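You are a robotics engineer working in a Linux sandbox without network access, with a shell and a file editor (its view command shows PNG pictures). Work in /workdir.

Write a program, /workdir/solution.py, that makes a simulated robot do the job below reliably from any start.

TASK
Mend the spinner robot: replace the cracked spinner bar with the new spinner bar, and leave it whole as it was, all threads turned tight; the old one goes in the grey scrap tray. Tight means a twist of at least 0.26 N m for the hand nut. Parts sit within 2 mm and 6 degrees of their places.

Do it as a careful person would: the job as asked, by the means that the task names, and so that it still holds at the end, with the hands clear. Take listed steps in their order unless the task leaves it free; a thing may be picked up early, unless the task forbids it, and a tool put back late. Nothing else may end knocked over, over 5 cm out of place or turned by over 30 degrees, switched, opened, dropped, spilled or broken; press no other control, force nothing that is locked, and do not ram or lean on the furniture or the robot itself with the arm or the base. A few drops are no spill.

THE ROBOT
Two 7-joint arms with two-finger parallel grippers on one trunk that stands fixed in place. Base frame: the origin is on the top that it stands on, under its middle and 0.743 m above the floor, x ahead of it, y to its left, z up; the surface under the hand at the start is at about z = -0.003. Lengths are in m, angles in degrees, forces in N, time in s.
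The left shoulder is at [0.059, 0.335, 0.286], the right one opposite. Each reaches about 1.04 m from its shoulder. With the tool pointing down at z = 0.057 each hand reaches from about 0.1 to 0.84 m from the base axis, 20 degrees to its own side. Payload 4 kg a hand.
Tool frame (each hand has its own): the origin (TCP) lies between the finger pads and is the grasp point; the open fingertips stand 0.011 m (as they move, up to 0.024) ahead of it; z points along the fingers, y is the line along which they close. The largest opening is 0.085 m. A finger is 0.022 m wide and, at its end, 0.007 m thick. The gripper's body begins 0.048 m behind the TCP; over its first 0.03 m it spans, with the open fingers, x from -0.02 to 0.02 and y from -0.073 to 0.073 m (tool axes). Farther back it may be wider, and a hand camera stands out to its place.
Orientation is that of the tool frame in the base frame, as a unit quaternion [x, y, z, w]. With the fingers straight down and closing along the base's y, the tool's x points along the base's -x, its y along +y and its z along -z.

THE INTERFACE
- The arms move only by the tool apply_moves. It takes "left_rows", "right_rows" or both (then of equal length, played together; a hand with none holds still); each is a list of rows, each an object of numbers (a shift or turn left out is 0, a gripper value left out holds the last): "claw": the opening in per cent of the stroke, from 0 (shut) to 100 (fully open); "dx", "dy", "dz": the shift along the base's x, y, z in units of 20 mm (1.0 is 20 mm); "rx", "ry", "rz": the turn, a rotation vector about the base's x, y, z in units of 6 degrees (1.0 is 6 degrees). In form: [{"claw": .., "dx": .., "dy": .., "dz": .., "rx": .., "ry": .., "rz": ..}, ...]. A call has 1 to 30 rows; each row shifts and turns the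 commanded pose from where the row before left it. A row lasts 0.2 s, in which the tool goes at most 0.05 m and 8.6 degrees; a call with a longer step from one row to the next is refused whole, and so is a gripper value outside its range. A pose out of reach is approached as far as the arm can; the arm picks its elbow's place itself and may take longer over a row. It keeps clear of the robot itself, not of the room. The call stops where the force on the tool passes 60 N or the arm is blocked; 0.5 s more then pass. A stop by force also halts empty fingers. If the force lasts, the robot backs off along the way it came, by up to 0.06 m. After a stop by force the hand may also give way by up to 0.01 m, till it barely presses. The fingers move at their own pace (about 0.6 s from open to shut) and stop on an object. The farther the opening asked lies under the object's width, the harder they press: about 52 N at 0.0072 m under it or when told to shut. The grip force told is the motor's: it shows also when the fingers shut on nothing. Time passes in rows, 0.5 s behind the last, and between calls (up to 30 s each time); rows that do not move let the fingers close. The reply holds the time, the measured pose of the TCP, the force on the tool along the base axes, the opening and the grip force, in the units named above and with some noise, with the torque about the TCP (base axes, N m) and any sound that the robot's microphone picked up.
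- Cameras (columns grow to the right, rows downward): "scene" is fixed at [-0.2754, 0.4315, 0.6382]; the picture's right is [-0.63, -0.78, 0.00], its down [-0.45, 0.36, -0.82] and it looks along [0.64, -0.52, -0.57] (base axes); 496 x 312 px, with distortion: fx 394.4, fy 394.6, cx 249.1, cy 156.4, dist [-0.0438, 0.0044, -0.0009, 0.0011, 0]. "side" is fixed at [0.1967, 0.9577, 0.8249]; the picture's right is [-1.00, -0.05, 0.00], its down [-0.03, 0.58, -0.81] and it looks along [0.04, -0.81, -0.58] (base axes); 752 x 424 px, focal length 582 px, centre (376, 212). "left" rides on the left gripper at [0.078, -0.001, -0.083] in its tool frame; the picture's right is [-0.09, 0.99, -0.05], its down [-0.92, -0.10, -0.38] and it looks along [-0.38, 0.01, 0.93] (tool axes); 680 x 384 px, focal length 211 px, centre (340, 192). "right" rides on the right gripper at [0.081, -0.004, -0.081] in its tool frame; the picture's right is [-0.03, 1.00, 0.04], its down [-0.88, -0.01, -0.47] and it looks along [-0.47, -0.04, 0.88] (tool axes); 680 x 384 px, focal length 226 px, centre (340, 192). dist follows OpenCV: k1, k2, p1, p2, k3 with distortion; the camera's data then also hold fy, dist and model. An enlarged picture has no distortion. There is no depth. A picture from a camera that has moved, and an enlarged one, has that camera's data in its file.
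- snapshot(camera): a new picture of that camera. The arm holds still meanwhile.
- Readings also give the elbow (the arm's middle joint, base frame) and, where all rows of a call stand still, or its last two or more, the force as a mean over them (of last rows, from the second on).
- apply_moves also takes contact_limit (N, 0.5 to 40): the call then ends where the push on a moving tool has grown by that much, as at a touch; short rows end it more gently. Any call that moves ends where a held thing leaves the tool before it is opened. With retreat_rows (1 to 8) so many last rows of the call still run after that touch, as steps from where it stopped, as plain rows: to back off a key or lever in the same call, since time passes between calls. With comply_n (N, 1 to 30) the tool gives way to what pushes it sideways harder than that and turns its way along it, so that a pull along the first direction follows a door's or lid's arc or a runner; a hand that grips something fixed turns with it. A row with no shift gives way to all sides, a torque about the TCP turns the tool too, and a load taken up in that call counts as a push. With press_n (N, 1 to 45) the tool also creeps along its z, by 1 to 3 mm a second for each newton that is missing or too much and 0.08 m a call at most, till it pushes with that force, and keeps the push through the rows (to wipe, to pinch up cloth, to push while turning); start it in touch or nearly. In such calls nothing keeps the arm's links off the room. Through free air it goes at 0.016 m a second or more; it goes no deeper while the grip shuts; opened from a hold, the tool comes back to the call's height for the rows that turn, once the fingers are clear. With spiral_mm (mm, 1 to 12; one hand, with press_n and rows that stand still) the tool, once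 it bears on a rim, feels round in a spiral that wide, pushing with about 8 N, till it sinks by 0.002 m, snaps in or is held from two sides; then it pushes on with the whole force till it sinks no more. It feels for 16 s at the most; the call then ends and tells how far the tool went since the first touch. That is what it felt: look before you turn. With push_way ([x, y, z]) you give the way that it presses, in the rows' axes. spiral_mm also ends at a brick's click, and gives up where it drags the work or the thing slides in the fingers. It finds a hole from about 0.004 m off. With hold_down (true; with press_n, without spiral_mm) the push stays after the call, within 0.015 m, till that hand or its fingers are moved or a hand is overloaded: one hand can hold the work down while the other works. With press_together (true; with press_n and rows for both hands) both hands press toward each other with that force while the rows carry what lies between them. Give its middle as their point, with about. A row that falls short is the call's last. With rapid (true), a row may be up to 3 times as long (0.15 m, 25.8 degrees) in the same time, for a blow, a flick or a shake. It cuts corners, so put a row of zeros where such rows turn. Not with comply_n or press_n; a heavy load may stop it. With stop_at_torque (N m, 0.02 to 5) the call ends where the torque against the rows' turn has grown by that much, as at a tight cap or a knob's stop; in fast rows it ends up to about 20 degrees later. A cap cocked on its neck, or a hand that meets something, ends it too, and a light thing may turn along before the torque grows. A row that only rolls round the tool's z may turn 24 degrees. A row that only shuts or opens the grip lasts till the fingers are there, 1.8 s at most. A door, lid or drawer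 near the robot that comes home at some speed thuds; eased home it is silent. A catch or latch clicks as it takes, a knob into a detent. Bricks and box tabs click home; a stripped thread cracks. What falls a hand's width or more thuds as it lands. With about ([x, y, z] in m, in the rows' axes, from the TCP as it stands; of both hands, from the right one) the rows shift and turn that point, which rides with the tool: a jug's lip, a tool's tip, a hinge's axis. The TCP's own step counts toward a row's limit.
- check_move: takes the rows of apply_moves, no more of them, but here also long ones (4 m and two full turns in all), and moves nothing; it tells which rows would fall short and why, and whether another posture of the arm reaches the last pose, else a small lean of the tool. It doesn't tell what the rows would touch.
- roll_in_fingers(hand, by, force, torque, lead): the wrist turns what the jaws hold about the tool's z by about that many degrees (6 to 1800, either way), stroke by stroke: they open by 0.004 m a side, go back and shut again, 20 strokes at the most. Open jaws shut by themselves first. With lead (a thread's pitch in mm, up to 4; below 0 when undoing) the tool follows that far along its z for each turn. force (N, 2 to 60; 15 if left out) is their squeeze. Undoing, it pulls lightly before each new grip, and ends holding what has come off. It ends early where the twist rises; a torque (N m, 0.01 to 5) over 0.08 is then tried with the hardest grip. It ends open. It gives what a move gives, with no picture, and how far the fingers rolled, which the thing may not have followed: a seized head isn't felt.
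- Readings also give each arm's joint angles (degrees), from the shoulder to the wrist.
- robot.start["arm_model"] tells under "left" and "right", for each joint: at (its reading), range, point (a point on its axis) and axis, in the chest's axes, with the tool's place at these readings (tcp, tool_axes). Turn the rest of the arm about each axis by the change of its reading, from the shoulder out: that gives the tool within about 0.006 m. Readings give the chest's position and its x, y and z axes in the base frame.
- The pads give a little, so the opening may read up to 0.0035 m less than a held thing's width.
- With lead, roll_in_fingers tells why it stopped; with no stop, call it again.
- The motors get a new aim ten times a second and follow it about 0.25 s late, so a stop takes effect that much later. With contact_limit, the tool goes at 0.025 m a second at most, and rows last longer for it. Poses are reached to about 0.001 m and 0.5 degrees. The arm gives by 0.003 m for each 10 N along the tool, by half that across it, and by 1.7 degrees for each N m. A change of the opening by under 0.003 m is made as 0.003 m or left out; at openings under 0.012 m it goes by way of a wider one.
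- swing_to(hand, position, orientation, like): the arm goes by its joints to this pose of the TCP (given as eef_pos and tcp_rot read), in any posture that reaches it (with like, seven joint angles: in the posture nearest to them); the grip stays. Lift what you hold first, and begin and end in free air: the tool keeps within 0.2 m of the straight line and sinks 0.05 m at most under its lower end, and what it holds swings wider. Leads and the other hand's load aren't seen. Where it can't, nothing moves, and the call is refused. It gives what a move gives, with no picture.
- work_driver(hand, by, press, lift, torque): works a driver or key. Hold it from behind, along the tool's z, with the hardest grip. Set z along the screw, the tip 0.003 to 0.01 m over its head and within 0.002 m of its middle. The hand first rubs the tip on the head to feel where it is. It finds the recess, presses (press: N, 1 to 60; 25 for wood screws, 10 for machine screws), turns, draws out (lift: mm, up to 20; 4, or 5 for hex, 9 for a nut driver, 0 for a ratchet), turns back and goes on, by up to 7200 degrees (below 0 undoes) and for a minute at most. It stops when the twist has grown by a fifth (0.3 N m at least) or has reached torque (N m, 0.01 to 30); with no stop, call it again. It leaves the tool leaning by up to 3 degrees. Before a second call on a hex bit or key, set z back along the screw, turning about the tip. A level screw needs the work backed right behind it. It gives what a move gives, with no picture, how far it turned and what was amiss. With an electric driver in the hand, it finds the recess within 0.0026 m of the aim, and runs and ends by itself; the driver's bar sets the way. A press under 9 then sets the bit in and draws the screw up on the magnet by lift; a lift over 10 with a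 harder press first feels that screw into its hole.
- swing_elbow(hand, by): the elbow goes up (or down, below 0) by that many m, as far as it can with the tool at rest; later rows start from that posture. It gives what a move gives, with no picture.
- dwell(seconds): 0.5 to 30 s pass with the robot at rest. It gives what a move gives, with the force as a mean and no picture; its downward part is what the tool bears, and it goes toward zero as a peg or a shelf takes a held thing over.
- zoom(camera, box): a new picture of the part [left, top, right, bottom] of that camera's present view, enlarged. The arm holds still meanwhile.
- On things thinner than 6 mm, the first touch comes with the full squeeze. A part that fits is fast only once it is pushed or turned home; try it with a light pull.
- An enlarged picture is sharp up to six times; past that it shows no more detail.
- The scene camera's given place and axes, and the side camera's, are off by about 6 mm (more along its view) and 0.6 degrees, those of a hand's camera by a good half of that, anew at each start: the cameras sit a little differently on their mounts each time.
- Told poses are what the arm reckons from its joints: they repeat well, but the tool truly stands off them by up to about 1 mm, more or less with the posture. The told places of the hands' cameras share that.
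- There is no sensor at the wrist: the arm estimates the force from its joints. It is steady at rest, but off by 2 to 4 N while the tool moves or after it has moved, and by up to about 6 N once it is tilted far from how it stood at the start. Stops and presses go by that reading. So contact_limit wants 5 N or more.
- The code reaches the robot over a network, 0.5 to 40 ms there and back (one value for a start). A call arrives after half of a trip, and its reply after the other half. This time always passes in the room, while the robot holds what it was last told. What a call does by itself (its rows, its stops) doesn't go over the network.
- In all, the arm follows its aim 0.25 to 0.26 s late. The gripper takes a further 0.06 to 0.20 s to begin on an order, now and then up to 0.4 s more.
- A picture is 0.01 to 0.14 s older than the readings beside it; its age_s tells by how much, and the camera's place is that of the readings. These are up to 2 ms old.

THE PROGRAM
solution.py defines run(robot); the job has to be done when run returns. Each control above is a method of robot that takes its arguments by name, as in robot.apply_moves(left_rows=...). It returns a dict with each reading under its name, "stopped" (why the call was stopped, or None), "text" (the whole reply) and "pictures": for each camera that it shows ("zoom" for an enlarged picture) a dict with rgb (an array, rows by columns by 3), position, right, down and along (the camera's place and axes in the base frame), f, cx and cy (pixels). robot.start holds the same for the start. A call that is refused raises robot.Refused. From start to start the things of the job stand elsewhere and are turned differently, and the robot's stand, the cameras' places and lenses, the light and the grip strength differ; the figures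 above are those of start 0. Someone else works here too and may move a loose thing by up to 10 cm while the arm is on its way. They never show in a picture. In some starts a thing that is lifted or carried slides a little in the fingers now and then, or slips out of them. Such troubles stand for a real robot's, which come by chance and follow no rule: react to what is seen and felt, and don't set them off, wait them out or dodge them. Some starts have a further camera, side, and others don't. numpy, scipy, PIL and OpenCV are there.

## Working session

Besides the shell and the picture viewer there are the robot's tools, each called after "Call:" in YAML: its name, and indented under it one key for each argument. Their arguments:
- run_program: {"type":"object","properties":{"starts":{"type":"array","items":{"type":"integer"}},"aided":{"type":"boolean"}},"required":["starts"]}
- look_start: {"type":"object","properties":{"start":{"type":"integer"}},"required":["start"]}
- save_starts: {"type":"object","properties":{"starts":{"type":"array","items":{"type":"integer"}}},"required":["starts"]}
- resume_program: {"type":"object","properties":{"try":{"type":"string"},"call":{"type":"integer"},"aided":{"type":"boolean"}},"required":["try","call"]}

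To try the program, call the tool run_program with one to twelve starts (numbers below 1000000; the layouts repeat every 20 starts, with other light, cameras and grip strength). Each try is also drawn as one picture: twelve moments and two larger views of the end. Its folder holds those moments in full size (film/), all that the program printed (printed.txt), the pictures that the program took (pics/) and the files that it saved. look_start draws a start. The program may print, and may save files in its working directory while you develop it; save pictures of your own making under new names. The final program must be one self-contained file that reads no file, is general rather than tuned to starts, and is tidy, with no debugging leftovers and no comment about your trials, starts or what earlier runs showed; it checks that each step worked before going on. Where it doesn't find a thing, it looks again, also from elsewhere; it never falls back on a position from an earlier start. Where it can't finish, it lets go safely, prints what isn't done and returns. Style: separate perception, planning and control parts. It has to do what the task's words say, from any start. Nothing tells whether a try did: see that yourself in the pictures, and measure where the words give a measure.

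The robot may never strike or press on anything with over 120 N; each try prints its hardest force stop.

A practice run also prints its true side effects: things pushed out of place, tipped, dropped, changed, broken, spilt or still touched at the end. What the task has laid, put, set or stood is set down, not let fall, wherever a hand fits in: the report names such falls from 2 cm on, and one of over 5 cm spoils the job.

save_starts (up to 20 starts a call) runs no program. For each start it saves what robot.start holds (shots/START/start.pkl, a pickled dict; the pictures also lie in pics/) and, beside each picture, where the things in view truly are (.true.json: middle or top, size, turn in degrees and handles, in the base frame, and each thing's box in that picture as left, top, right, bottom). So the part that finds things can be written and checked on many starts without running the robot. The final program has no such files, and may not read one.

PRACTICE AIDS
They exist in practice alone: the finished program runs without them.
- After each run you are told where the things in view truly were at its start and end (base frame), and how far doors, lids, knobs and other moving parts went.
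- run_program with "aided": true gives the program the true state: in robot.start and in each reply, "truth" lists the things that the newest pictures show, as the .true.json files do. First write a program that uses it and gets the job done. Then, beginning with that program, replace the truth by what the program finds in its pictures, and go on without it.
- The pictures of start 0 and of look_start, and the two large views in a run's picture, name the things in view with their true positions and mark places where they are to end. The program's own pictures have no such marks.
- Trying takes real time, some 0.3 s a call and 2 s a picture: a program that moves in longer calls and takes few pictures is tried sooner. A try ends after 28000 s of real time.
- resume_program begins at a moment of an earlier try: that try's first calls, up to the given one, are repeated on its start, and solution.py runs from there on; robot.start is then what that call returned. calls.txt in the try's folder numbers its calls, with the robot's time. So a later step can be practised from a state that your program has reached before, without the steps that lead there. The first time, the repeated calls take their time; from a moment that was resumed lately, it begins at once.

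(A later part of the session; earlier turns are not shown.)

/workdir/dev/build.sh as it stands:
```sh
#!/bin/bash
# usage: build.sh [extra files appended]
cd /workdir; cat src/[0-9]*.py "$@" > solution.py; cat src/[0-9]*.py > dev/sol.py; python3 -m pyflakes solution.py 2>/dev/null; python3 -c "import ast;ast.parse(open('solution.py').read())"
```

```bash
cd /workdir; dev/build.sh; wc -l solution.py; awk 'length>120{print FILENAME": "FNR" long"}' solution.py; grep -nE "truth|pickle|open\(|start [0-9]|TODO|debug" solution.py; python3 - <<'E'
import ast,re
s=open('/workdir/solution.py').read(); t=ast.parse(s)
names=set()
for n in ast.walk(t):
    if isinstance(n,(ast.FunctionDef,ast.ClassDef)): names.add(n.name)
    if isinstance(n,ast.alias): names.add(n.asname or n.name)
for n in t.body:
    if isinstance(n,ast.Assign): names|={x.id for x in ast.walk(n.targets[0]) if isinstance(x,ast.Name)}
print('unused',[n for n in names if len(re.findall(r'\b%s\b'%n,s))<2 and not n.startswith('__')])
print('3+ blank',[s[:m.start()].count('\n') for m in re.finditer(r'\n{4,}',s)])
print('1 blank before top',[s[:m.start()].count('\n') for m in re.finditer(r'[^\n=-]\n\n(def |class |# [=-])',s)])
E
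sed -n '/# ---- The nut -/,$p' solution.py
```

```text
1383 solution.py
unused []
3+ blank [808]
1 blank before top []
    # ---- The nut ----------------------------------------------------------------------

    def sight_nut(self, sense):
        """Look at the nut, and reach round the flats where a stroke begins; gives its pose on the chassis."""
        def first_grasp():
            return min(grasps(self.nut), key=lambda hand: abs(reach.twist(hand) + 90 * sense - 5 * reach.side))

        reach, nut = self.arm.reach, self.nut
        self.go_over_chassis(first_grasp().at_height(self.chassis.z + 0.1))
        guess = Pose.level(self.chassis.position, nut.pose.yaw).at_height(nut.pose.z)
        picture = self.arm.look(guess @ (UP * nut.height), 0.03)
        for found in search(picture, nut, guess, 0.008, 30):
            ray = found @ (UP * nut.height) - picture.camera.pose.position
            to_shaft = ray * ((guess.position - found.position)[:2] @ ray[:2]) / (ray[:2] @ ray[:2])
            pose, support = fit([picture], nut, found.shifted(to_shaft), ON_THREAD)
            if support >= LEAST_SUPPORT:
                nut.pose = pose
                self.reach_round(nut, first_grasp().shifted(-UP * STROKE_DEPTH))
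                return self.chassis.inverse @ pose
        raise Failure("the nut is not to be seen on the shaft")

    def turn_nut(self, angle, force):
        """Turn the nut by an angle (above 0 undoes it), bearing down on it."""
        self.grip(self.nut, firmly=force == FIRM_PRESS)
        self.arm.play_through(self.arm.press_rows(force) + turn_rows(angle, THREAD_PITCH))

    def turn_back(self, angle):
        """Let go of the nut after a stroke, and get ready for the next."""
        arm, nut, self.held = self.arm, self.nut, None
        nut.pose = nut.pose @ Pose.level(UP * THREAD_PITCH * angle / 360, angle)
        arm.play_through(arm.press_rows(0) + [claw_row(STROKE)] + turn_rows(-angle) + rows_for())
        seen = self.sight_chassis()
        off = arm.hand.inverse @ self.nearest_grasp(nut).shifted(-UP * STROKE_DEPTH)
        if not seen or length(off.position[:2]) > 4 * MM or abs(off.yaw) > 8:
            self.sight_nut(np.sign(angle))
        elif abs(off.z) > 1 * MM:
            arm.play(rows_for(UP * off.z))

    def undo_nut(self):
        first = self.sight_nut(+1)
        self.turn_nut(20, FIRM_PRESS)
        self.release()
        if abs(wrap(self.sight_nut(+1).yaw - first.yaw, 60)) < 8:
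            if first.z > self.nut.seat + self.nut.proud / 2:
                return      # it only lies on the end of the thread
            raise Failure("the nut does not come loose")
        for strokes in (4, 4, 4, 3, 2, 2, 2, 2, 2, 2):
            before = self.nut.pose.z
            for _ in range(strokes):
                self.turn_nut(180, LIGHT_PRESS)
                self.turn_back(180)
            self.sight_nut(+1)
            if self.nut.pose.z - before < 0.45 * strokes * THREAD_PITCH / 2:
                return
        raise Failure("the nut does not come off its thread")

    def run_nut_down(self):
        """Turn the nut down to within about a turn of its seat."""
        for _ in range(8):
            strokes = min(4, int((self.sight_nut(-1).z - self.nut.seat - 1.1 * MM) / (THREAD_PITCH / 2)))
            if strokes <= 0:
                return
            for _ in range(strokes):
                self.turn_nut(-180, LIGHT_PRESS)
                self.turn_back(-180)
        raise Failure("the nut does not run down its thread")

    # ---- The steps; each can be taken up again after a failure --------------------------

    def survey(self):
        """find the spinner robot, the scrap tray and the new bar"""
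        middle = self.chassis.position
        self.right.swing(Pose((0.38, middle[1] - 0.33, 0.34)))
        self.left.swing(Pose((0.37, middle[1], 0.34)))
        for picture in self.overviews(middle):
            spot = spot_chassis(picture, self.chassis.z)
            if spot is not None and self.calibrate_camera(Pose(spot)):
                break
        else:
            raise Failure("the spinner robot is not to be found")
        self.parts = self.cap, self.nut, self.collar, self.old_bar, self.new_bar = spinner_parts(self.scale)
        self.on_shaft = set(self.parts) - {self.new_bar}
        for part in self.on_shaft:
            part.pose = self.seat_of(part)
        picture = self.locate_tray(self.board)
        self.free_points = bare_wood(picture, self.board)
        self.new_bar.pose = (*search(picture, self.new_bar, Pose(self.board), 0.4, 90), Pose(self.board))[0]

    def remove_cap(self):
        """pull off the cap"""
        if self.cap in self.on_shaft:
            self.pull_cap()
        self.fetch(self.cap)
        self.park()

    def remove_nut(self):
        """undo the hand nut"""
        if self.nut in self.on_shaft:
            self.undo_nut()
        self.fetch(self.nut)
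        self.park()

    def remove_collar(self):
        """lift off the collar"""
        self.fetch(self.collar)
        self.park()

    def scrap_old_bar(self):
        """put the cracked bar in the scrap tray"""
        bar = self.old_bar
        self.fetch(bar)
        beside_tray = self.tray.pose.position + (0, 0.2, 0)
        self.locate_tray(beside_tray)
        self.measure_held()
        self.set_down(self.hand_for(self.tray.pose.shifted(UP * TRAY_FLOOR)), 10 * MM)
        for pose in search(self.locate_tray(beside_tray), bar, bar.pose, 0.12, 90):
            bar.pose = pose
        if length((bar.pose.position - self.tray.pose.position)[:2]) > 0.03:
            raise Failure("the cracked bar is not in the tray")

    def fit_new_bar(self):
        """fit the new bar"""
        self.fetch(self.new_bar)
        self.put_on_shaft()
        self.check_seated(self.new_bar)

    def fit_collar(self):
        """put the collar back"""
        self.fetch(self.collar)
        self.put_on_shaft()
        self.check_seated(self.collar)

    def fit_nut(self):
        """put the hand nut back"""
        self.fetch(self.nut)
        self.put_on_shaft()

    def tighten_nut(self):
        """turn the hand nut tight"""
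        arm, twists = self.arm, []
        self.run_nut_down()
        for _ in range(6):
            self.grip(self.nut)
            arm.press(FIRM_PRESS)
            twists.append(arm.reading("ft_torque")[2])
            for _ in range(18):
                arm.play_through(turn_rows(-10, THREAD_PITCH))
                twists.append(arm.reading("ft_torque")[2])
                if is_tight(twists):
                    return self.release()
            self.turn_back(-180)
        raise Failure("the nut does not tighten")

    def check_nut(self):
        """see that the hand nut is down"""
        self.check_seated(self.nut)

    def fit_cap(self):
        """push the cap home"""
        self.left.sounds = self.right.sounds = ""
        if self.cap not in self.on_shaft:
            self.fetch(self.cap)
            self.put_on_shaft()
        self.push_cap_home()
        self.check_seated(self.cap)

    # ---- When something goes wrong ----------------------------------------------------

    def recover(self):
        """Let go of anything but a loose part, lift the hand clear, and see where a lost part went."""
        arm, part = self.arm, self.held
        arm.play(arm.press_rows(0) + rows_for(count=4))
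        lost = part is not None and self.has_slipped()
        if lost:
            part.pose = arm.hand @ self.in_hand
        if lost or part in self.on_shaft:
            self.held = None
        if not self.held:
            arm.set_gap(arm.gap + FINGER_PLAY)
        arm.play(arm.rows_to(arm.hand.at_height(max(arm.hand.z, self.safe_z)), 0.01))
        if lost and length((part.pose.position - self.chassis.position)[:2]) < 0.02:
            self.on_shaft.discard(part)
            if self.measure_on_shaft(part, part.proud):
                self.on_shaft.add(part)

    def attempt(self, step):
        for _ in range(ATTEMPTS):
            try:
                step()
                return True
            except Failure as trouble:
                print(f"Trying to {step.__doc__}: {trouble}.")
            with suppress(Failure):
                self.recover()
        return False

    def empty_hand(self):
        """set down what is still held"""
        if self.held:
            self.park()

    def retire(self):
        self.attempt(self.empty_hand)
        for arm in (self.left, self.right):
            with suppress(Failure):
                arm.move(arm.hand.at_height(max(arm.hand.z, 0.26)))


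def run(robot):
    job = Repair(robot)
    steps = [job.survey, job.remove_cap, job.remove_nut, job.remove_collar, job.scrap_old_bar,
             job.fit_new_bar, job.fit_collar, job.fit_nut, job.tighten_nut, job.check_nut, job.fit_cap]
    while steps and job.attempt(steps[0]):
        steps.pop(0)
    job.retire()
    print("Not done: " + "; ".join(step.__doc__ for step in steps) + "." if steps else "The spinner robot is mended.")
```

```bash
cd /workdir && cat dev/build.sh && sed -n 1,420p solution.py
```

```text
#!/bin/bash
# usage: build.sh [extra files appended]
cd /workdir; cat src/[0-9]*.py "$@" > solution.py; cat src/[0-9]*.py > dev/sol.py; python3 -m pyflakes solution.py 2>/dev/null; python3 -c "import ast;ast.parse(open('solution.py').read())"
"""Replace the cracked bar of a spinner robot.

The shaft carries, from the top down, a push-fit cap, a hand nut, a collar and the bar.
They come off in that order, the old bar goes into the scrap tray, and the new bar and
the three small parts go on in the reverse order.

Lengths are in metres, angles in degrees and forces in newtons, in the base frame.
"""
from contextlib import suppress
from dataclasses import dataclass
from functools import cached_property
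from itertools import combinations, permutations, product

import cv2
import numpy as np
from scipy import ndimage
from scipy.optimize import least_squares
from scipy.spatial.transform import Rotation

MM = 0.001
UP = np.array([0.0, 0.0, 1.0])


class Failure(Exception):
    """A step cannot be completed."""


# ======================================================================================
# Geometry
# ======================================================================================

def wrap(angle, period=360.0):
    return (angle + period / 2) % period - period / 2


def along(heading):
    """Level unit vector(s) toward a heading."""
    radians = np.radians(heading)
    return np.stack([np.cos(radians), np.sin(radians), np.zeros_like(radians)], axis=-1)


def bearing(vector):
    return float(np.degrees(np.arctan2(vector[1], vector[0])))


def length(vectors):
    return np.linalg.norm(vectors, axis=-1)


def rotation(vector):
    return Rotation.from_rotvec(vector, degrees=True).as_matrix()


def rotation_vector(matrix):
    return Rotation.from_matrix(matrix).as_rotvec(degrees=True)


class Pose:
    """A frame. `pose @ other` chains frames, and `pose @ points` maps points out of it."""

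    def __init__(self, position=(0, 0, 0), axes=np.eye(3)):
        self.position = np.array(position, float)
        self.axes = np.array(axes, float)

    @classmethod
    def level(cls, position, yaw=0.0):
        return cls(position, rotation(UP * yaw))

    def __matmul__(self, other):
        if isinstance(other, Pose):
            return Pose(self @ other.position, self.axes @ other.axes)
        return np.asarray(other) @ self.axes.T + self.position

    @property
    def inverse(self):
        return Pose(-self.position @ self.axes, self.axes.T)

    @property
    def z(self):
        return float(self.position[2])

    @property
    def tilt(self):
        return float(np.degrees(np.arccos(np.clip(self.axes[2, 2], -1, 1))))

    @property
    def lean(self):
        """The level rotation vector that tips the vertical onto this frame's z."""
        hinge = np.cross(UP, self.axes[:, 2])
        return hinge / max(length(hinge), 1e-12) * self.tilt

    @property
    def yaw(self):
        return bearing(rotation(-self.lean) @ self.axes[:, 0])

    def shifted(self, shift):
        return Pose(self.position + shift, self.axes)

    def at_height(self, z):
        return self.shifted(UP * (z - self.z))

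    def nudged(self, change):
        """Moved in its own axes by three shifts (mm) and three turns."""
        return self @ Pose(np.asarray(change[:3]) * MM, rotation(change[3:6]))


# ======================================================================================
# Models: the nominal build of the spinner robot, scaled to the size that is measured
# ======================================================================================

# The chassis frame lies on the deck under the shaft: x along the bar, y toward the wheels.
DECK_SCREWS = MM * np.array([(side * x, y, 0) for x, y in ((46.2, 33.75), (46.2, -28.95), (28.9, -57.85))
                             for side in (1, -1)])
DECK_HEIGHT = 40.2 * MM
SHAFT_TOP = 58.5 * MM
THREAD_PITCH = 1.25 * MM
TRAY_HEIGHT = 26.5 * MM
TRAY_FLOOR = 4.0 * MM


@dataclass(frozen=True)
class Colour:
    """A range of hue, saturation and brightness (1 is the picture's bright level)."""
    hue: float = 0.0
    spread: float = 180.0
    saturation: tuple = (0.0, 1.0)
    brightness: tuple = (0.0, np.inf)

    def mask(self, rgb):
        hue, saturation, brightness = cv2.split(cv2.cvtColor(rgb, cv2.COLOR_RGB2HSV))
        return ((abs(wrap(hue - self.hue)) <= self.spread)
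                & (saturation >= self.saturation[0]) & (saturation <= self.saturation[1])
                & (brightness > self.brightness[0]) & (brightness <= self.brightness[1]))


TEAL = Colour(176, 36, (0.2, 1.0))
PURPLE = Colour(278, 36, (0.23, 1.0))
RED = Colour(0, 21, (0.45, 1.0))
YELLOW = Colour(46, 20, (0.42, 1.0))
GREY = Colour(saturation=(0.0, 0.28), brightness=(0.3, np.inf))
BLACK = Colour(brightness=(0.0, 0.5))


def circle(radius, z, count=48):
    return along(np.arange(count) * 360 / count) * np.reshape(radius, (-1, 1)) + UP * z


def star(z, count=96):
    return circle(16.8 + 1.23 * np.cos(6 * np.arange(count) * 2 * np.pi / count), z, count)


def rectangle(x_from, x_to, half_width, z, spacing=2.5):
    corners = np.array([(x_from, -half_width, z), (x_to, -half_width, z),
                        (x_to, half_width, z), (x_from, half_width, z)])
    return np.concatenate([np.linspace(a, b, round(length(b - a) / spacing), endpoint=False)
                           for a, b in zip(corners, np.roll(corners, -1, axis=0))])


def edges_of(outline, outer_slope, inner_slope):
    """Edge samples round an outline given in mm: point, tangent and the two faces' normals.

    A slope is the elevation of a face's normal: 0 for a side, 90 for a top, -90 for an underside.
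    """
    steps = np.roll(outline, -1, axis=0) - outline
    tangents = steps / length(steps)[:, None]
    outward = np.cross(tangents, UP)
    normals = [outward * np.cos(slope) + UP * np.sin(slope)
               for slope in np.radians([outer_slope, inner_slope])]
    return np.stack([(outline + steps / 2) * MM, tangents, *normals], axis=1)


def foot(outline):
    return edges_of(outline, 0, -90)


def rim(outline):
    return edges_of(outline, 0, 90)


def brow(outline):
    """A rounded rim, which is sharp only where it is seen from across the top."""
    return edges_of(outline, 180, 180)


def marking(outline):
    return edges_of(outline, 90, 90)


@dataclass(eq=False)
class Part:
    """A thing to be found by its edges. Its frame lies in the middle of its underside."""
    name: str
    edges: np.ndarray
    colour: Colour
    coloured: np.ndarray        # points on its top that show the colour
    symmetry: float             # the least turn that leaves it the same; 0 if it is round
    height: float
    width: float = 0.0          # between the fingers, along its y
    seat: float = 0.0           # its height over the deck when it is fitted
    proud: float = 0.0          # about how much higher it stays when it is only laid on the shaft
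    pose: Pose = None           # where it was last known to be

    @property
    def radius(self):
        return float(length(self.edges[:, 0, :2]).max())


def spinner_parts(scale):
    """The cap, the nut, the collar, the cracked bar and the new bar."""
    def part(name, edges, colour, coloured, symmetry, *measures):
        edges = np.concatenate(edges)
        edges[:, 0] *= scale
        return Part(name, edges, colour, coloured * MM * scale, symmetry,
                    *(measure * MM * scale for measure in measures))

    cap = [foot(circle(8.7, 0)), edges_of(circle(8.7, 13.5), 0, 45), edges_of(circle(4.85, 17.4), 45, 90)]
    nut = [foot(star(4.2)), rim(star(14.25)), marking(circle(5.8, 14.3)), marking(circle(4.13, 14.3))]
    collar = [foot(circle(14.5, 0)), rim(circle(14.5, 11.6)), marking(circle(4.35, 11.6))]
    blade = np.concatenate([foot(rectangle(-55, 55, 15.4, 0)), rim(rectangle(-55, 55, 15.4, 11.6))])
    bar = [blade[abs(blade[:, 0, 0]) < 52 * MM], marking(circle(4.4, 11.6, 24))]
    for side in (1, -1):
        tooth = foot(rectangle(*sorted((side * 53.5, side * 71.2)), 15.3, 0))
        tooth[abs(tooth[:, 0, 0]) < 54 * MM, 0, 2] = 11.6 * MM      # its inner side stands on the blade
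        bar += [tooth, brow(rectangle(*sorted((side * 54.9, side * 71.8)), 15.3, 14.2)),
                marking(circle(2.8, 11.6, 16) + (side * 11.6, 0, 0))]
    paint = rectangle(-48, 48, 7, 11.6, 7.0)
    return (part("cap", cap, RED, circle(4, 17.4, 12), 0, 17.4, 17.4, 50.2, 1.2),
            part("nut", nut, BLACK, circle(11, 14.5, 12), 60, 14.5, 32.0, 33.6, 7.0),
            part("collar", collar, GREY, circle(10, 11.6, 12), 0, 11.6, 28.0, 22.0),
            part("cracked bar", bar, PURPLE, paint, 180, 11.6, 31.0, 10.4),
            part("new bar", bar, YELLOW, paint, 180, 11.6, 31.0, 10.4))


def scrap_tray(pose, long, wide):
    half_length, half_width, top = long / 2 / MM, wide / 2 / MM, TRAY_HEIGHT / MM
    return Part("scrap tray", rim(rectangle(-half_length, half_length, half_width, top)),
                Colour(saturation=(0.0, 0.3)), rectangle(-half_length + 9, half_length - 9, half_width - 9, top, 15),
                180, TRAY_HEIGHT, pose=pose)


# ======================================================================================
# Perception
# ======================================================================================

# How a camera sits off its told place, as in Pose.nudged.
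NO_CAMERA_ERROR = np.zeros(6)
CAMERA_ERROR_SPREAD = np.array([3.0, 3.0, 6.0, 0.3, 0.3, 0.3])

# How far a part may be off its guessed pose, as in Pose.nudged.
LYING = np.array([4.0, 4.0, 6.0, 3.0, 6.0, 6.0])
HELD = np.array([4.0, 1.0, 2.0, 0.7, 5.0, 3.0])
ON_SHAFT = np.array([1.0, 1.0, 4.0, 1.0, 1.0, 6.0])
ON_THREAD = np.array([0.01, 0.01, 4.0, 0.01, 0.01, 6.0])

# Shares of a part's edges that a picture bears out.
LEAST_SUPPORT, GOOD_SUPPORT = 0.5, 0.62


class Camera:
    """A pinhole camera with x to the picture's right, y down and z along the view."""

    def __init__(self, pose, focal, centre):
        self.pose, self.focal, self.centre = pose, focal, centre

    def corrected(self, error):
        return Camera(self.pose.nudged(error), self.focal, self.centre)

    def project(self, points):
        seen = self.pose.inverse @ points
        return self.centre + self.focal * seen[..., :2] / np.maximum(seen[..., 2:], MM)

    def on_plane(self, pixels, z):
        slopes = (pixels - self.centre) / self.focal
        rays = slopes @ self.pose.axes[:, :2].T + self.pose.axes[:, 2]
        return self.pose.position + rays * (z - self.pose.z) / np.minimum(rays[..., 2:], -1e-3)


class Picture:
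    def __init__(self, data, camera_error):
        axes = Rotation.from_matrix(np.c_[data["right"], data["down"], data["along"]]).as_matrix()
        centre = np.array([data["cx"], data["cy"]]) - 0.5
        self.told_camera = Camera(Pose(data["position"], axes), data["f"], centre)
        self.camera = self.told_camera.corrected(camera_error)
        rgb = cv2.GaussianBlur(np.asarray(data["rgb"], np.float32), (0, 0), 0.8)
        self.rgb = rgb / np.float32(max(np.percentile(rgb.max(axis=2), 85), 1))

    def shows(self, pixels):
        return np.all((pixels > 2) & (pixels < np.array(self.rgb.shape[1::-1]) - 3), axis=-1)

    def sample(self, pixels):
        return cv2.remap(self.rgb, pixels.astype(np.float32), None, cv2.INTER_LINEAR,
                         borderMode=cv2.BORDER_REPLICATE)

    def visible_edges(self, part, pose):
        """The part's edge samples that face the camera and fall within the picture."""
        eye = pose.inverse @ self.camera.pose.position
        facing = np.einsum("efk,ek->ef", part.edges[:, 2:], eye - part.edges[:, 0]).max(axis=1) > 0
        return part.edges[facing & self.shows(self.camera.project(pose @ part.edges[:, 0]))]


class TopView:
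    """A picture laid onto a level square round a point; rows run along x, columns along y."""

    def __init__(self, picture, centre, half_size, cell):
        self.cell, self.middle = cell, int(np.ceil(half_size / cell))
        steps = np.arange(-self.middle, self.middle + 1) * cell
        self.points = centre + np.stack(np.meshgrid(steps, steps, 0.0, indexing="ij"), axis=-1)[:, :, 0]
        pixels = picture.camera.project(self.points)
        self.rgb, self.valid = picture.sample(pixels), picture.shows(pixels)

    @cached_property
    def edge_field(self):
        """Complex numbers: the size (up to 1) tells how clear an edge is, the phase twice its normal's angle."""
        across_x, across_y = np.gradient(cv2.GaussianBlur(self.rgb, (0, 0), 1.0), axis=(0, 1))
        field = ((across_x + 1j * across_y) ** 2).sum(axis=2)
        return self.valid * field / (abs(field) + 0.04 * np.sqrt(abs(field)) + 1e-9)

    def depth_inside(self, mask):
        return ndimage.distance_transform_edt(mask) * self.cell

    def regions(self, mask, least_area):
        labels, _ = ndimage.label(mask & self.valid)
        areas = np.bincount(labels.ravel())[1:] * self.cell ** 2
        return [labels == index + 1 for index in np.argsort(-areas) if areas[index] >= least_area]


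# ---- The chassis, by the screws in its deck -------------------------------------------

def spot_chassis(picture, deck_z):
    """Roughly where a purple bar lies over a teal deck, or None."""
    view = TopView(picture, picture.camera.pose.at_height(deck_z).position, 0.6, 2 * MM)
    purple, teal = (ndimage.uniform_filter((colour.mask(view.rgb) & view.valid).astype(float), 45)
                    for colour in (PURPLE, TEAL))
    score = ndimage.gaussian_filter(np.minimum(purple, 0.3) * teal, 8)
    return view.points.reshape(-1, 3)[score.argmax()] if score.max() > 0.02 else None


def screw_heads(picture, deck_z):
    """The pixels of the small round islands in teal."""
    tealness = picture.rgb @ (-1.0, 0.6, 0.4) / (picture.rgb.max(axis=2) + 0.02)
    deck = tealness[TEAL.mask(picture.rgb)]
    labels, _ = ndimage.label(tealness < 0.5 * np.median(np.append(deck, 0.3)))
    heads = []
    for index, box in enumerate(ndimage.find_objects(labels), 1):
        pixels = (np.argwhere(labels[box] == index) + [side.start for side in box])[:, ::-1]
        if 12 <= len(pixels) <= 2000 and picture.shows(pixels).all():
            spread = np.linalg.eigvalsh(np.cov(picture.camera.on_plane(pixels, deck_z)[:, :2].T))
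            narrow, wide = 4 * np.sqrt(abs(spread))
            if 3.5 * MM < narrow and wide < min(7.5 * MM, 1.35 * narrow):
                heads.append(pixels.mean(axis=0))
    return np.reshape(heads, (-1, 2))


def match_screws(picture, guess, scale, size_tolerance):
    """Pair screw heads with the deck's pattern: (chassis pose, pixels, screw numbers), or None."""
    pixels = screw_heads(picture, guess.z)
    points = picture.camera.on_plane(pixels, guess.z)
    near = length(points - guess.position) < 0.2
    pixels, seen, pattern = pixels[near], points[near] @ (1, 1j, 0), DECK_SCREWS @ (1, 1j, 0) * scale
    best, best_rank = None, -np.inf
    for (a, b), (i, j) in product(combinations(seen, 2), permutations(pattern, 2)):
        turn = (b - a) / (j - i)
        if abs(abs(turn) - 1) > size_tolerance:
            continue
        misses = abs(seen[:, None] - (a + (pattern - i) * turn))
        hits = misses.min(axis=1) < 1.2 * MM
        numbers = misses.argmin(axis=1)[hits]
        turn = np.vdot(pattern[numbers] - pattern[numbers].mean(), seen[hits])
        origin = np.mean(seen[hits] - pattern[numbers] * turn / abs(turn))
        pose = Pose.level((origin.real, origin.imag, guess.z), np.angle(turn, deg=True))
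        rank = hits.sum() - length(pose.position - guess.position) - abs(wrap(pose.yaw - guess.yaw)) / 360
        if rank > best_rank:
            best, best_rank = (pose, pixels[hits], numbers), rank
    return best


def calibrate(sightings, guess):
    """Fit the camera's error and the chassis' pose and scale to screws seen from several sides.

    A sighting is (camera as told, pixels, screw numbers). Also gives the misfit in pixels.
    """
    def unpack(values):
        return values[:6], guess.nudged([*values[6:9], 0, 0, values[9]]), 1 + values[10] / 100

    def misses(values):
        error, pose, scale = unpack(values)
        return np.concatenate([camera.corrected(error).project(pose @ (DECK_SCREWS[numbers] * scale)) - pixels
                               for camera, pixels, numbers in sightings]).ravel()

    values = least_squares(lambda values: np.r_[misses(values) / 0.4, values[:6] / CAMERA_ERROR_SPREAD],
                           np.zeros(11), loss="soft_l1", f_scale=2.0).x
    return *unpack(values), float(np.median(abs(misses(values))))


# ---- Parts, by their edges ------------------------------------------------------------

def search(picture, part, guess, reach, turn_reach, count=1):
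    """The likeliest poses of a part within a level distance and a turn of the guess."""
    cell = max(0.35 * MM, part.radius / 90, reach / 130)
    centre = guess @ (UP * part.height)
    view = TopView(picture, centre, reach + part.radius + 2 * part.height, cell)
    coloured = (part.colour.mask(view.rgb) & view.valid).astype(np.float32)
    span = int(reach / cell)

    def flattened(points):
        return (picture.camera.on_plane(picture.camera.project(points), centre[2]) - centre)[:, :2]

    def mean_over(image, points, weights):
        corners = np.round(flattened(points) / cell).astype(int) + view.middle - span
        corners = np.clip(corners, 0, 2 * (view.middle - span))
        return sum(weight * image[row:row + 2 * span + 1, column:column + 2 * span + 1]
                   for (row, column), weight in zip(corners, weights)).real / len(points)

    turn_reach = min(turn_reach, part.symmetry / 2)
    turn_steps = int(np.ceil(np.radians(turn_reach) * part.radius / (3 * cell)))
    poses = [Pose(guess.position, rotation(UP * turn) @ guess.axes)
             for turn in np.linspace(-turn_reach, turn_reach, 2 * turn_steps + 1)]
    scores = []
    for pose in poses:
        edges = picture.visible_edges(part, pose)
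```

```bash
cd /workdir && sed -n 420,900p solution.py
```

```text
        edges = picture.visible_edges(part, pose)
        if len(edges) < 20:
            return []
        tangents = flattened(pose @ (edges[:, 0] + MM * edges[:, 1])) - flattened(pose @ edges[:, 0])
        phases = -np.exp(-2j * np.arctan2(tangents[:, 1], tangents[:, 0]))
        scores.append(mean_over(view.edge_field, pose @ edges[:, 0], phases)
                      * (0.5 + mean_over(coloured, pose @ part.coloured, np.ones(len(part.coloured)))))
    best, best_turn = np.max(scores, axis=0), np.argmax(scores, axis=0)
    peaks = np.argwhere((best == ndimage.maximum_filter(best, 15)) & (best > 0.1))
    peaks = sorted(map(tuple, peaks), key=lambda peak: -best[peak])[:count]
    return [poses[best_turn[peak]].shifted(np.array([peak[0] - span, peak[1] - span, 0]) * cell) for peak in peaks]


def match_edges(picture, part, pose, reach):
    """Look across each visible edge for a step in colour.

    Gives the edge points, the pixels of the steps, the edges' normals scaled from pixels
    to metres at the part, and whether each step is a clear one.
    """
    edges = picture.visible_edges(part, pose)
    pixels = picture.camera.project(pose @ edges[:, 0])
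    tangents = picture.camera.project(pose @ (edges[:, 0] + MM * edges[:, 1])) - pixels
    normals = tangents[:, ::-1] * (1, -1) / length(tangents)[:, None]
    pixel_size = (picture.camera.pose.inverse @ pose.position)[2] / picture.camera.focal
    half = max(3, int(np.ceil(reach / pixel_size)))
    offsets = np.arange(-4 * half - 4, 4 * half + 5) / 4
    profiles = picture.sample(pixels[:, None] + offsets[:, None] * normals[:, None])
    steps, offsets = length(profiles[:, 8:] - profiles[:, :-8]), offsets[4:-4]
    peaks = steps * (steps == ndimage.maximum_filter1d(steps, 9, axis=1, mode="constant", cval=np.inf))
    chosen = np.argmax(peaks / (peaks + 0.1) * np.exp(-(offsets / half) ** 2), axis=1)
    clear = peaks[np.arange(len(edges)), chosen] > 0.035
    return edges[:, 0], pixels + offsets[chosen, None] * normals, normals * pixel_size, clear


def fit(pictures, part, guess, freedom, reaches=(2 * MM, 1.2 * MM, 0.8 * MM)):
    """Refine a pose on the edges in some pictures: (pose, the least share of edges that they bear out).

    `freedom` tells how far the guess may be off in the part's own axes, as in Pose.nudged.
    """
    def misses(change, matches):
        pose = guess.nudged(change * freedom)
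        return [((picture.camera.project(pose @ points) - pixels) * normals).sum(axis=1)[clear]
                for picture, (points, pixels, normals, clear) in zip(pictures, matches)]

    change = np.zeros(6)
    for reach in reaches:
        pose = guess.nudged(change * freedom)
        if any(len(picture.visible_edges(part, pose)) < 20 for picture in pictures):
            return guess, 0.0
        matches = [match_edges(picture, part, pose, reach) for picture in pictures]

        def cost(change):
            scaled = np.concatenate(misses(change, matches)) / (reach / 4)
            return np.r_[np.sign(scaled) * np.sqrt(np.log1p(scaled ** 2)) / 3, change]

        change = least_squares(cost, change).x
    support = min(np.sum(abs(miss) < reaches[-1] / 2) / len(match[0])
                  for miss, match in zip(misses(change, matches), matches))
    return guess.nudged(change * freedom), support


def fit_in_fingers(picture, part, guess):
    """The pose of a held part, which may have slid or tipped between the pads: (pose, support).

    One picture tells the depth poorly, so a pose straight below the guess is believed more readily.
    """
    def credit(result):
        return result[1] - 0.06 * min(length((result[0].position - guess.position)[:2]) / MM, 2.5)

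    best = guess, 0.0
    for tip in (0, 7, -7, 14, -14):
        for slide in (0, 2.5, -2.5, -5, -7.5, -10):
            for found in search(picture, part, guess.nudged((0, 0, slide, 0, tip, 0)), 0.012, 4):
                best = max(best, fit([picture], part, found, HELD), key=credit)
        if best[1] > GOOD_SUPPORT:
            break
    return best


# ---- The board and the tray -----------------------------------------------------------

def wood_mask(view):
    """The cells that are warmer in colour than the bench round the board."""
    red, green, blue = cv2.split(view.rgb)
    warmth = np.clip((0.7 * red + 0.3 * green - blue) / (view.rgb.max(axis=2) + 0.05), 0, 0.5)
    levels = np.uint8(warmth * 500)
    lit = view.valid & (view.rgb.max(axis=2) > 0.4)
    limit, _ = cv2.threshold(levels[lit], 0, 1, cv2.THRESH_OTSU)
    return lit & (levels > limit) & (green > blue)


def enclosing_rectangle(points):
    """(pose with x along the longer side, length, width) of the least rectangle round level points."""
    corners = cv2.boxPoints(cv2.minAreaRect(np.float32(points[:, :2] / MM))) * MM
    short, long = sorted((corners[1] - corners[0], corners[2] - corners[1]), key=length)
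    return Pose.level((*corners.mean(axis=0), points[0, 2]), bearing(long)), length(long), length(short)


def bare_wood(picture, centre):
    """Points on the board round `centre` that have room for a small part."""
    view = TopView(picture, centre, 0.35, 2 * MM)
    roomy = view.depth_inside(ndimage.binary_closing(wood_mask(view))) > 0.033
    return view.points[::6, ::6][roomy[::6, ::6]]


def is_bare(picture, spot):
    """Whether nothing lies on the board round a spot."""
    view = TopView(picture, spot, 0.028, 0.5 * MM)
    return np.mean(abs(view.edge_field[length(view.points - spot) < 0.028]) > 0.4) < 0.01


def find_tray(picture, centre):
    """The most rectangular dull, dark patch of the tray's size round a point on the board, or None."""
    view = TopView(picture, centre + UP * TRAY_HEIGHT, 0.5, 2 * MM)
    dull = ~wood_mask(view) & Colour(saturation=(0.0, 0.4)).mask(view.rgb) & view.valid
    brightness, best, best_fill = view.rgb.max(axis=2), None, 0.88
    for level in np.arange(0.35, 0.9, 0.05):
        dark = ndimage.binary_fill_holes(ndimage.binary_closing(dull & (brightness < level)))
        core = view.depth_inside(dark) > 0.014
        for region in view.regions(view.depth_inside(~core) <= 0.014, 0.01):
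            pose, long, wide = enclosing_rectangle(view.points[region])
            fill = region.sum() * view.cell ** 2 / ((long + view.cell) * (wide + view.cell))
            if 0.16 < long < 0.26 and 0.07 < wide < 0.12 and fill > best_fill:
                best, best_fill = scrap_tray(pose.at_height(centre[2]), long, wide), fill
    return best


# ---- The nut's tightness --------------------------------------------------------------

def is_tight(twists):
    """Whether twists (N m), read at rest and then every ten degrees, have risen well over the 0.26 asked for.

    The reading is coarse and has an offset, so the last three count together, over those of the free nut;
    the fewer there are of these, the more it takes.
    """
    free = twists[:1]
    for twist in twists[1:-3]:
        if twist - np.median(free) < 0.3:
            free.append(twist)
    return np.minimum(np.subtract(twists[-3:], np.median(free)), 0.55).sum() > 0.98 + 0.3 / len(free)


# ======================================================================================
# Planning
# ======================================================================================

# A hand's pose is its tool frame turned upright: x toward its camera, z from the fingers to the wrist.
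TOOL_TO_HAND = np.diag([1.0, -1.0, -1.0])
WRIST = 0.31 * UP
WRIST_REACH = (0.295, 0.715)
FINGERTIP_EDGE = np.array([0.011, 0.0, -0.024])
GRIP_HEIGHT = 25 * MM           # of the TCP over the underside of the part that it grips
FINGER_PLAY = 16 * MM           # by which the open fingers are wider than the part
HOLDER_LEAN = 56.0


class Reach:
    """Which hand poses suit an arm."""

    def __init__(self, shoulder):
        self.shoulder = shoulder
        self.side = float(np.sign(shoulder[1]))

    def easy_heading(self, position):
        return bearing(position - self.shoulder) - 45 * self.side

    def twist(self, hand):
        return wrap(hand.yaw - self.easy_heading(hand.position))

    def margin(self, hand):
        distance = length(hand @ WRIST - self.shoulder)
        return min(distance - WRIST_REACH[0], WRIST_REACH[1] - distance)

    def posture(self, hand):
        """Rough joint angles for a hand pose, with the elbow up over the line to the wrist."""
        toward = bearing(hand @ WRIST - self.shoulder)
        forearm = Rotation.from_euler("ZY", (toward, 120), degrees=True)
        tool = Rotation.from_matrix(hand.axes @ np.diag([-1.0, 1.0, -1.0]))
        roll, bend, spin = (forearm.inv() * tool).as_euler("ZYZ", degrees=True)
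        return [-self.side * toward, 28.0, 0.0, 92.0, self.side * roll, bend, self.side * spin]


def hand_boxes(gap):
    """The fingertips, fingers, knuckles, body and camera of a hand, as (low, high) corners."""
    tip, finger, knuckle = gap / 2 + 0.009, gap / 2 + 0.02, gap / 4 + 0.052
    return np.array([((-0.011, -tip, -0.024), (0.011, tip, -0.01)),
                     ((-0.015, -finger, -0.01), (0.015, finger, 0.015)),
                     ((-0.02, -knuckle, 0.015), (0.02, knuckle, 0.08)),
                     ((-0.05, -0.045, 0.06), (0.05, 0.045, 0.3)),
                     ((0.05, -0.025, 0.065), (0.11, 0.025, 0.13))])


def clearance(hand, gap, obstacles):
    """The least distance between a hand and some points."""
    points, boxes = (hand.inverse @ obstacles)[:, None], hand_boxes(gap)
    return float(length(np.maximum(0, np.maximum(boxes[:, 0] - points, points - boxes[:, 1]))).min())


def awkwardness(reach, hand, gap, obstacles):
    """How badly a hand pose suits an arm among obstacles; from 10 on it is not to be used."""
    out_of_reach = reach.margin(hand) < 0 or abs(reach.twist(hand)) > 115
    crowding = max(0.0, 1 - clearance(hand, gap, obstacles) / 0.03)
    return 100 * out_of_reach + 10 * crowding ** 3 + (reach.twist(hand) / 100) ** 2 + hand.tilt / 5


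def equivalents(part, pose):
    """The poses that cannot be told from this one."""
    return [pose @ Pose.level((0, 0, 0), turn) for turn in np.arange(0, 360, part.symmetry or 30)]


def grasps(part, leans=(0,)):
    """Hand poses that grip a part across its width, leaning about the line along which they close."""
    return [pose @ Pose(UP * (GRIP_HEIGHT + FINGERTIP_EDGE[2] + FINGERTIP_EDGE[0] * np.radians(abs(lean))),
                        rotation((0, lean, 0))) @ Pose(-UP * FINGERTIP_EDGE[2])
            for pose in equivalents(part, part.pose) for lean in leans]


def parking_spot(reach, free_points, shaft, obstacles):
    """A bare spot near the shaft that the arm reaches, with room all round for its fingers."""
    def cost(point):
        room = length((obstacles - point)[:, :2]).min()
        margin = reach.margin(Pose(point + UP * GRIP_HEIGHT))
        return length((point - shaft)[:2]) + 5 * max(0, 0.06 - room) + 50 * max(0, 0.015 - margin)

    return min(free_points, key=cost)


def holder_pose(reach, spot):
    """The shut hand lying low, camera beneath it, with its fingertips on a spot of the bar."""
    poses = []
    for heading in reach.side * np.arange(90, 30, -5):
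        axes = rotation(UP * heading) @ rotation((0, HOLDER_LEAN, 0))
        poses.append(Pose(spot - axes @ FINGERTIP_EDGE, axes))
    return max(poses, key=lambda pose: min(reach.margin(pose), 0.04))


def viewpoint(target, heading, distance, offset=(0.0, 0.0), lean=(0, 0, 0)):
    """The hand pose that has the target at a distance ahead of the fingers, offset in the hand's x and y."""
    axes = rotation(lean) @ rotation(UP * heading)
    return Pose(target - axes @ (*offset, -distance), axes)


def calibration_views(reach, deck):
    """Views of the deck that differ in heading, lean, distance and place in the picture."""
    easy, outward = reach.easy_heading(deck), along(bearing(deck - reach.shoulder))
    views = [viewpoint(deck, easy + reach.side * turn, distance, offset, outward * lean * reach.side)
             for turn, lean, distance, offset in ((85, 0, 0.11, (0.01, 0)), (60, 0, 0.16, (0.03, 0.08)),
                                                  (30, -20, 0.12, (0.03, 0)), (0, 0, 0.125, (0.08, 0)),
                                                  (-30, 20, 0.12, (0.03, 0)), (-60, 0, 0.16, (0.03, -0.08)),
                                                  (-95, 0, 0.11, (0.01, 0)))]
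    return [view for view in views if reach.margin(view) > 0]


# ======================================================================================
# Control
# ======================================================================================

STROKE = 85 * MM
GIVE_PER_NEWTON = 0.4 * MM      # of the arm and the pads together, along the fingers
TOUCH = 6.0
MOST_ROWS = 30


def rows_for(shift=(0, 0, 0), turn=(0, 0, 0), count=1):
    values = np.r_[np.divide(shift, 0.02), np.divide(turn, 6.0)] / count
    return [dict(zip(("dx", "dy", "dz", "rx", "ry", "rz"), map(float, values))) for _ in range(count)]


def turn_rows(angle, pitch=0.0):
    """Rows that turn the hand along a thread, slowly enough that the swinging elbow leaves it on the axis."""
    return rows_for(UP * pitch * angle / 360, UP * angle, int(np.ceil(abs(angle) / 12)))


def claw_row(gap):
    return {"claw": float(np.clip(100 * gap / STROKE, 0, 100))}


class Arm:
    """One arm with its gripper and its camera."""

    def __init__(self, robot, name, readings):
        self.robot, self.name, self.readings = robot, name, readings
        chest = Pose(readings["chest position"], np.transpose(readings["chest axes"]))
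        self.reach = Reach(chest @ readings["arm_model"][name]["point"][1])
        picture = Picture(readings["pictures"][name], NO_CAMERA_ERROR)
        self.frame_size = np.array(picture.rgb.shape[1::-1], float)
        self.mount = Camera(self.hand.inverse @ picture.camera.pose, picture.camera.focal, picture.camera.centre)
        self.camera_error = NO_CAMERA_ERROR
        self.sounds = ""        # all that was heard since this was last cleared
        self.pressed = 0.0      # how far the arm's aim lies under where the hand bears

    @property
    def hand(self):
        axes = Rotation.from_quat(self.reading("tcp_rot")).as_matrix()
        return Pose(self.reading("eef_pos"), axes @ TOOL_TO_HAND)

    @property
    def gap(self):
        return self.reading("finger_gap")

    def reading(self, name):
        return self.readings[f"{self.name}_{name}"]

    def call(self, control, **arguments):
        try:
            reply = getattr(self.robot, control)(**arguments)
        except self.robot.Refused as refusal:
            raise Failure(f"{control} was refused: {refusal}") from refusal
        self.readings.update(reply)
        self.sounds += reply.get("heard") or ""
        return reply

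    def play(self, rows, **options):
        """Run rows; gives why they were stopped, or None."""
        for first in range(0, len(rows), MOST_ROWS):
            reply = self.call("apply_moves", **{f"{self.name}_rows": rows[first:first + MOST_ROWS]}, **options)
            if reply["stopped"]:
                self.pressed = 0.0
                return reply["stopped"]
        return None

    def play_through(self, rows):
        if stopped := self.play(rows):
            raise Failure(f"the {self.name} arm was stopped: {stopped}")

    def look(self, target, radius):
        """An enlarged picture of a radius round a target; with no radius, all that the camera sees."""
        if radius is None:
            return Picture(self.call("snapshot", camera=self.name)["pictures"][self.name], self.camera_error)
        camera, target = self.mount.corrected(self.camera_error), self.hand.inverse @ target
        share = 2 * radius * camera.focal / max((camera.pose.inverse @ target)[2], MM) / self.frame_size[1]
        half = np.clip(share, 1 / 6, 1) * self.frame_size / 2
        middle = np.clip(camera.project(target), half, self.frame_size - half)
        reply = self.call("zoom", camera=self.name, box=[float(side) for side in (*middle - half, *middle + half)])
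        return Picture(reply["pictures"]["zoom"], self.camera_error)

    def rows_to(self, goal, step):
        """Rows along the straight line to a pose, turning the way that does not wind up the wrist."""
        start = self.hand
        first, last = (self.reach.easy_heading(pose.position) + self.reach.twist(pose) for pose in (start, goal))
        if abs(wrap(last - first)) < 45:
            last = first + wrap(last - first)
        shift = goal.position - start.position
        count = int(max(length(shift) / step, np.hypot(last - first, length(goal.lean - start.lean)) / 7.5)) + 1
        axes = [rotation(lean) @ rotation(UP * heading) for lean, heading
                in zip(np.linspace(start.lean, goal.lean, count + 1), np.linspace(first, last, count + 1))]
        return [rows_for(shift / count, rotation_vector(after @ before.T))[0] for before, after in zip(axes, axes[1:])]

    def move(self, goal, step=0.035, gap=None):
        """Go through free air and come to rest."""
        rows = self.rows_to(goal, step) + rows_for()
        if gap is not None:
            rows[0].update(claw_row(gap))
        self.play_through(rows)

    def travel(self, goal, safe_z, gap=None):
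        """Go to a pose, crossing over no lower than a safe height."""
        if length((goal.position - self.hand.position)[:2]) > 0.01 or abs(wrap(goal.yaw - self.hand.yaw)) > 10:
            if self.hand.z < safe_z - 5 * MM:
                self.move(self.hand.at_height(safe_z))
            if goal.z < safe_z:
                self.move(goal.at_height(safe_z), gap=gap)
        self.move(goal, gap=gap)

    def swing(self, goal):
        orientation = Rotation.from_matrix(goal.axes @ TOOL_TO_HAND).as_quat()
        reply = self.call("swing_to", hand=self.name, position=goal.position.tolist(),
                          orientation=orientation.tolist(), like=[float(q) for q in self.reach.posture(goal)])
        if reply["stopped"]:
            raise Failure(f"the {self.name} arm was stopped: {reply['stopped']}")

    def feel_to(self, goal, step=2.5 * MM):
        """Go slowly toward a pose; tells whether something is in the way. A touch counts when it is felt twice."""
        touched_at = None
        while self.play(self.rows_to(goal, step), contact_limit=TOUCH):
            if touched_at is not None and length(self.hand.position - touched_at) < 1 * MM:
                return True
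            touched_at, step = self.hand.position, min(step, 1.5 * MM)
        return False

    def set_gap(self, gap):
        self.play([claw_row(gap)])

    def press_rows(self, force):
        """Rows that change the hand's downward push to this force."""
        change, self.pressed = force * GIVE_PER_NEWTON - self.pressed, force * GIVE_PER_NEWTON
        return rows_for(-UP * change, count=int(abs(change) / (5 * MM)) + 1) if change else []

    def press(self, force):
        self.play(self.press_rows(force))



# ======================================================================================
# The job
# ======================================================================================

FIRM_PRESS, LIGHT_PRESS = 42.0, 10.0    # keep the light chassis from lifting or turning
SOFT_BITE = 3 * MM                      # by which the opening lies under a part's width in a soft grip
STROKE_DEPTH = 6 * MM                   # by which the fingers reach lower to turn the nut than to carry it
SEAT_DOUBT = 3 * MM                     # how far off its seat a seated part may be measured
GRASP_LEANS = range(-30, 31, 6)
ATTEMPTS = 4


class Repair:
    def __init__(self, robot):
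        readings = dict(robot.start)
        self.left, self.right = Arm(robot, "left", readings), Arm(robot, "right", readings)
        self.arm = self.left
        self.chassis = Pose((self.left.hand.position + self.right.hand.position) / 2).at_height(DECK_HEIGHT)
        self.scale = 1.0
        self.parts, self.tray, self.free_points = (), None, None
        self.on_shaft = set()
        self.held, self.in_hand = None, None

    # ---- What is known ----------------------------------------------------------------

    @property
    def board(self):
        """The point of the board under the shaft."""
        return self.chassis @ (-UP * DECK_HEIGHT * self.scale)

    @property
    def safe_z(self):
        return self.chassis.z + 0.125

    @property
    def other_arm(self):
        return self.right if self.arm is self.left else self.left

    def seat_of(self, part):
        return self.chassis @ Pose(UP * part.seat)

    def obstacles(self, but):
        body = np.concatenate([rectangle(-68, 68, 62, 5, 8) - (0, 8, 0), np.outer(np.arange(0, 60, 8), UP)])
        things = [thing for thing in (*self.parts, self.tray) if thing is not but]
        return np.concatenate([self.chassis @ (body * MM), *(thing.pose @ thing.edges[::3, 0] for thing in things)])

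    def easiest(self, part, hands):
        obstacles = self.obstacles(but=part)
        return min(hands, key=lambda hand: awkwardness(self.arm.reach, hand, part.width + FINGER_PLAY, obstacles))

    # ---- Getting about ----------------------------------------------------------------

    def go(self, goal, gap=None):
        """Take the working hand to a pose, with the other hand out of its way."""
        other = self.other_arm
        aside = goal.position[1] + other.reach.side * 0.3
        if other.reach.side * (aside - other.hand.position[1]) > 0.03:
            other.travel(Pose((0.36, aside, 0.32)), self.safe_z)
        self.arm.travel(goal, self.safe_z, gap)

    def overviews(self, centre, radius=None):
        """Pictures of the bench from above a point, then from round about."""
        for shift in ((0, 0), (0, -0.12), (0, 0.12), (-0.08, 0)):
            self.go(Pose((min(centre[0], 0.37) + shift[0], centre[1] + shift[1], 0.32)), None if self.held else STROKE)
            yield self.arm.look(centre, radius)

    # ---- Finding things ---------------------------------------------------------------

    def calibrate_camera(self, guess):
        """Measure the chassis and the working arm's camera together; tells whether that worked."""
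        pictures = []
        for view in calibration_views(self.arm.reach, guess.position):
            self.go(view, STROKE) if not pictures else self.arm.move(view)
            pictures.append(self.arm.look(guess.position, 0.088))
        matches = [match for picture in pictures if (match := match_screws(picture, guess, 1.0, 0.16))]
        guess, _, numbers = max(matches, key=lambda match: len(match[2]), default=(None, None, ()))
        if len(numbers) < 5:
            return False
        sightings = [(picture.told_camera, *match[1:]) for picture in pictures
                     if (match := match_screws(picture, guess, 1.0, 0.16)) and len(match[2]) >= 3
                     and abs(wrap(match[0].yaw - guess.yaw)) < 5]
        error, chassis, scale, misfit = calibrate(sightings, guess)
        if len(sightings) < 5 or misfit > 0.8:
            return False
        self.arm.camera_error = error
        self.place_chassis(chassis)
        if not self.parts:
            self.scale = scale
```

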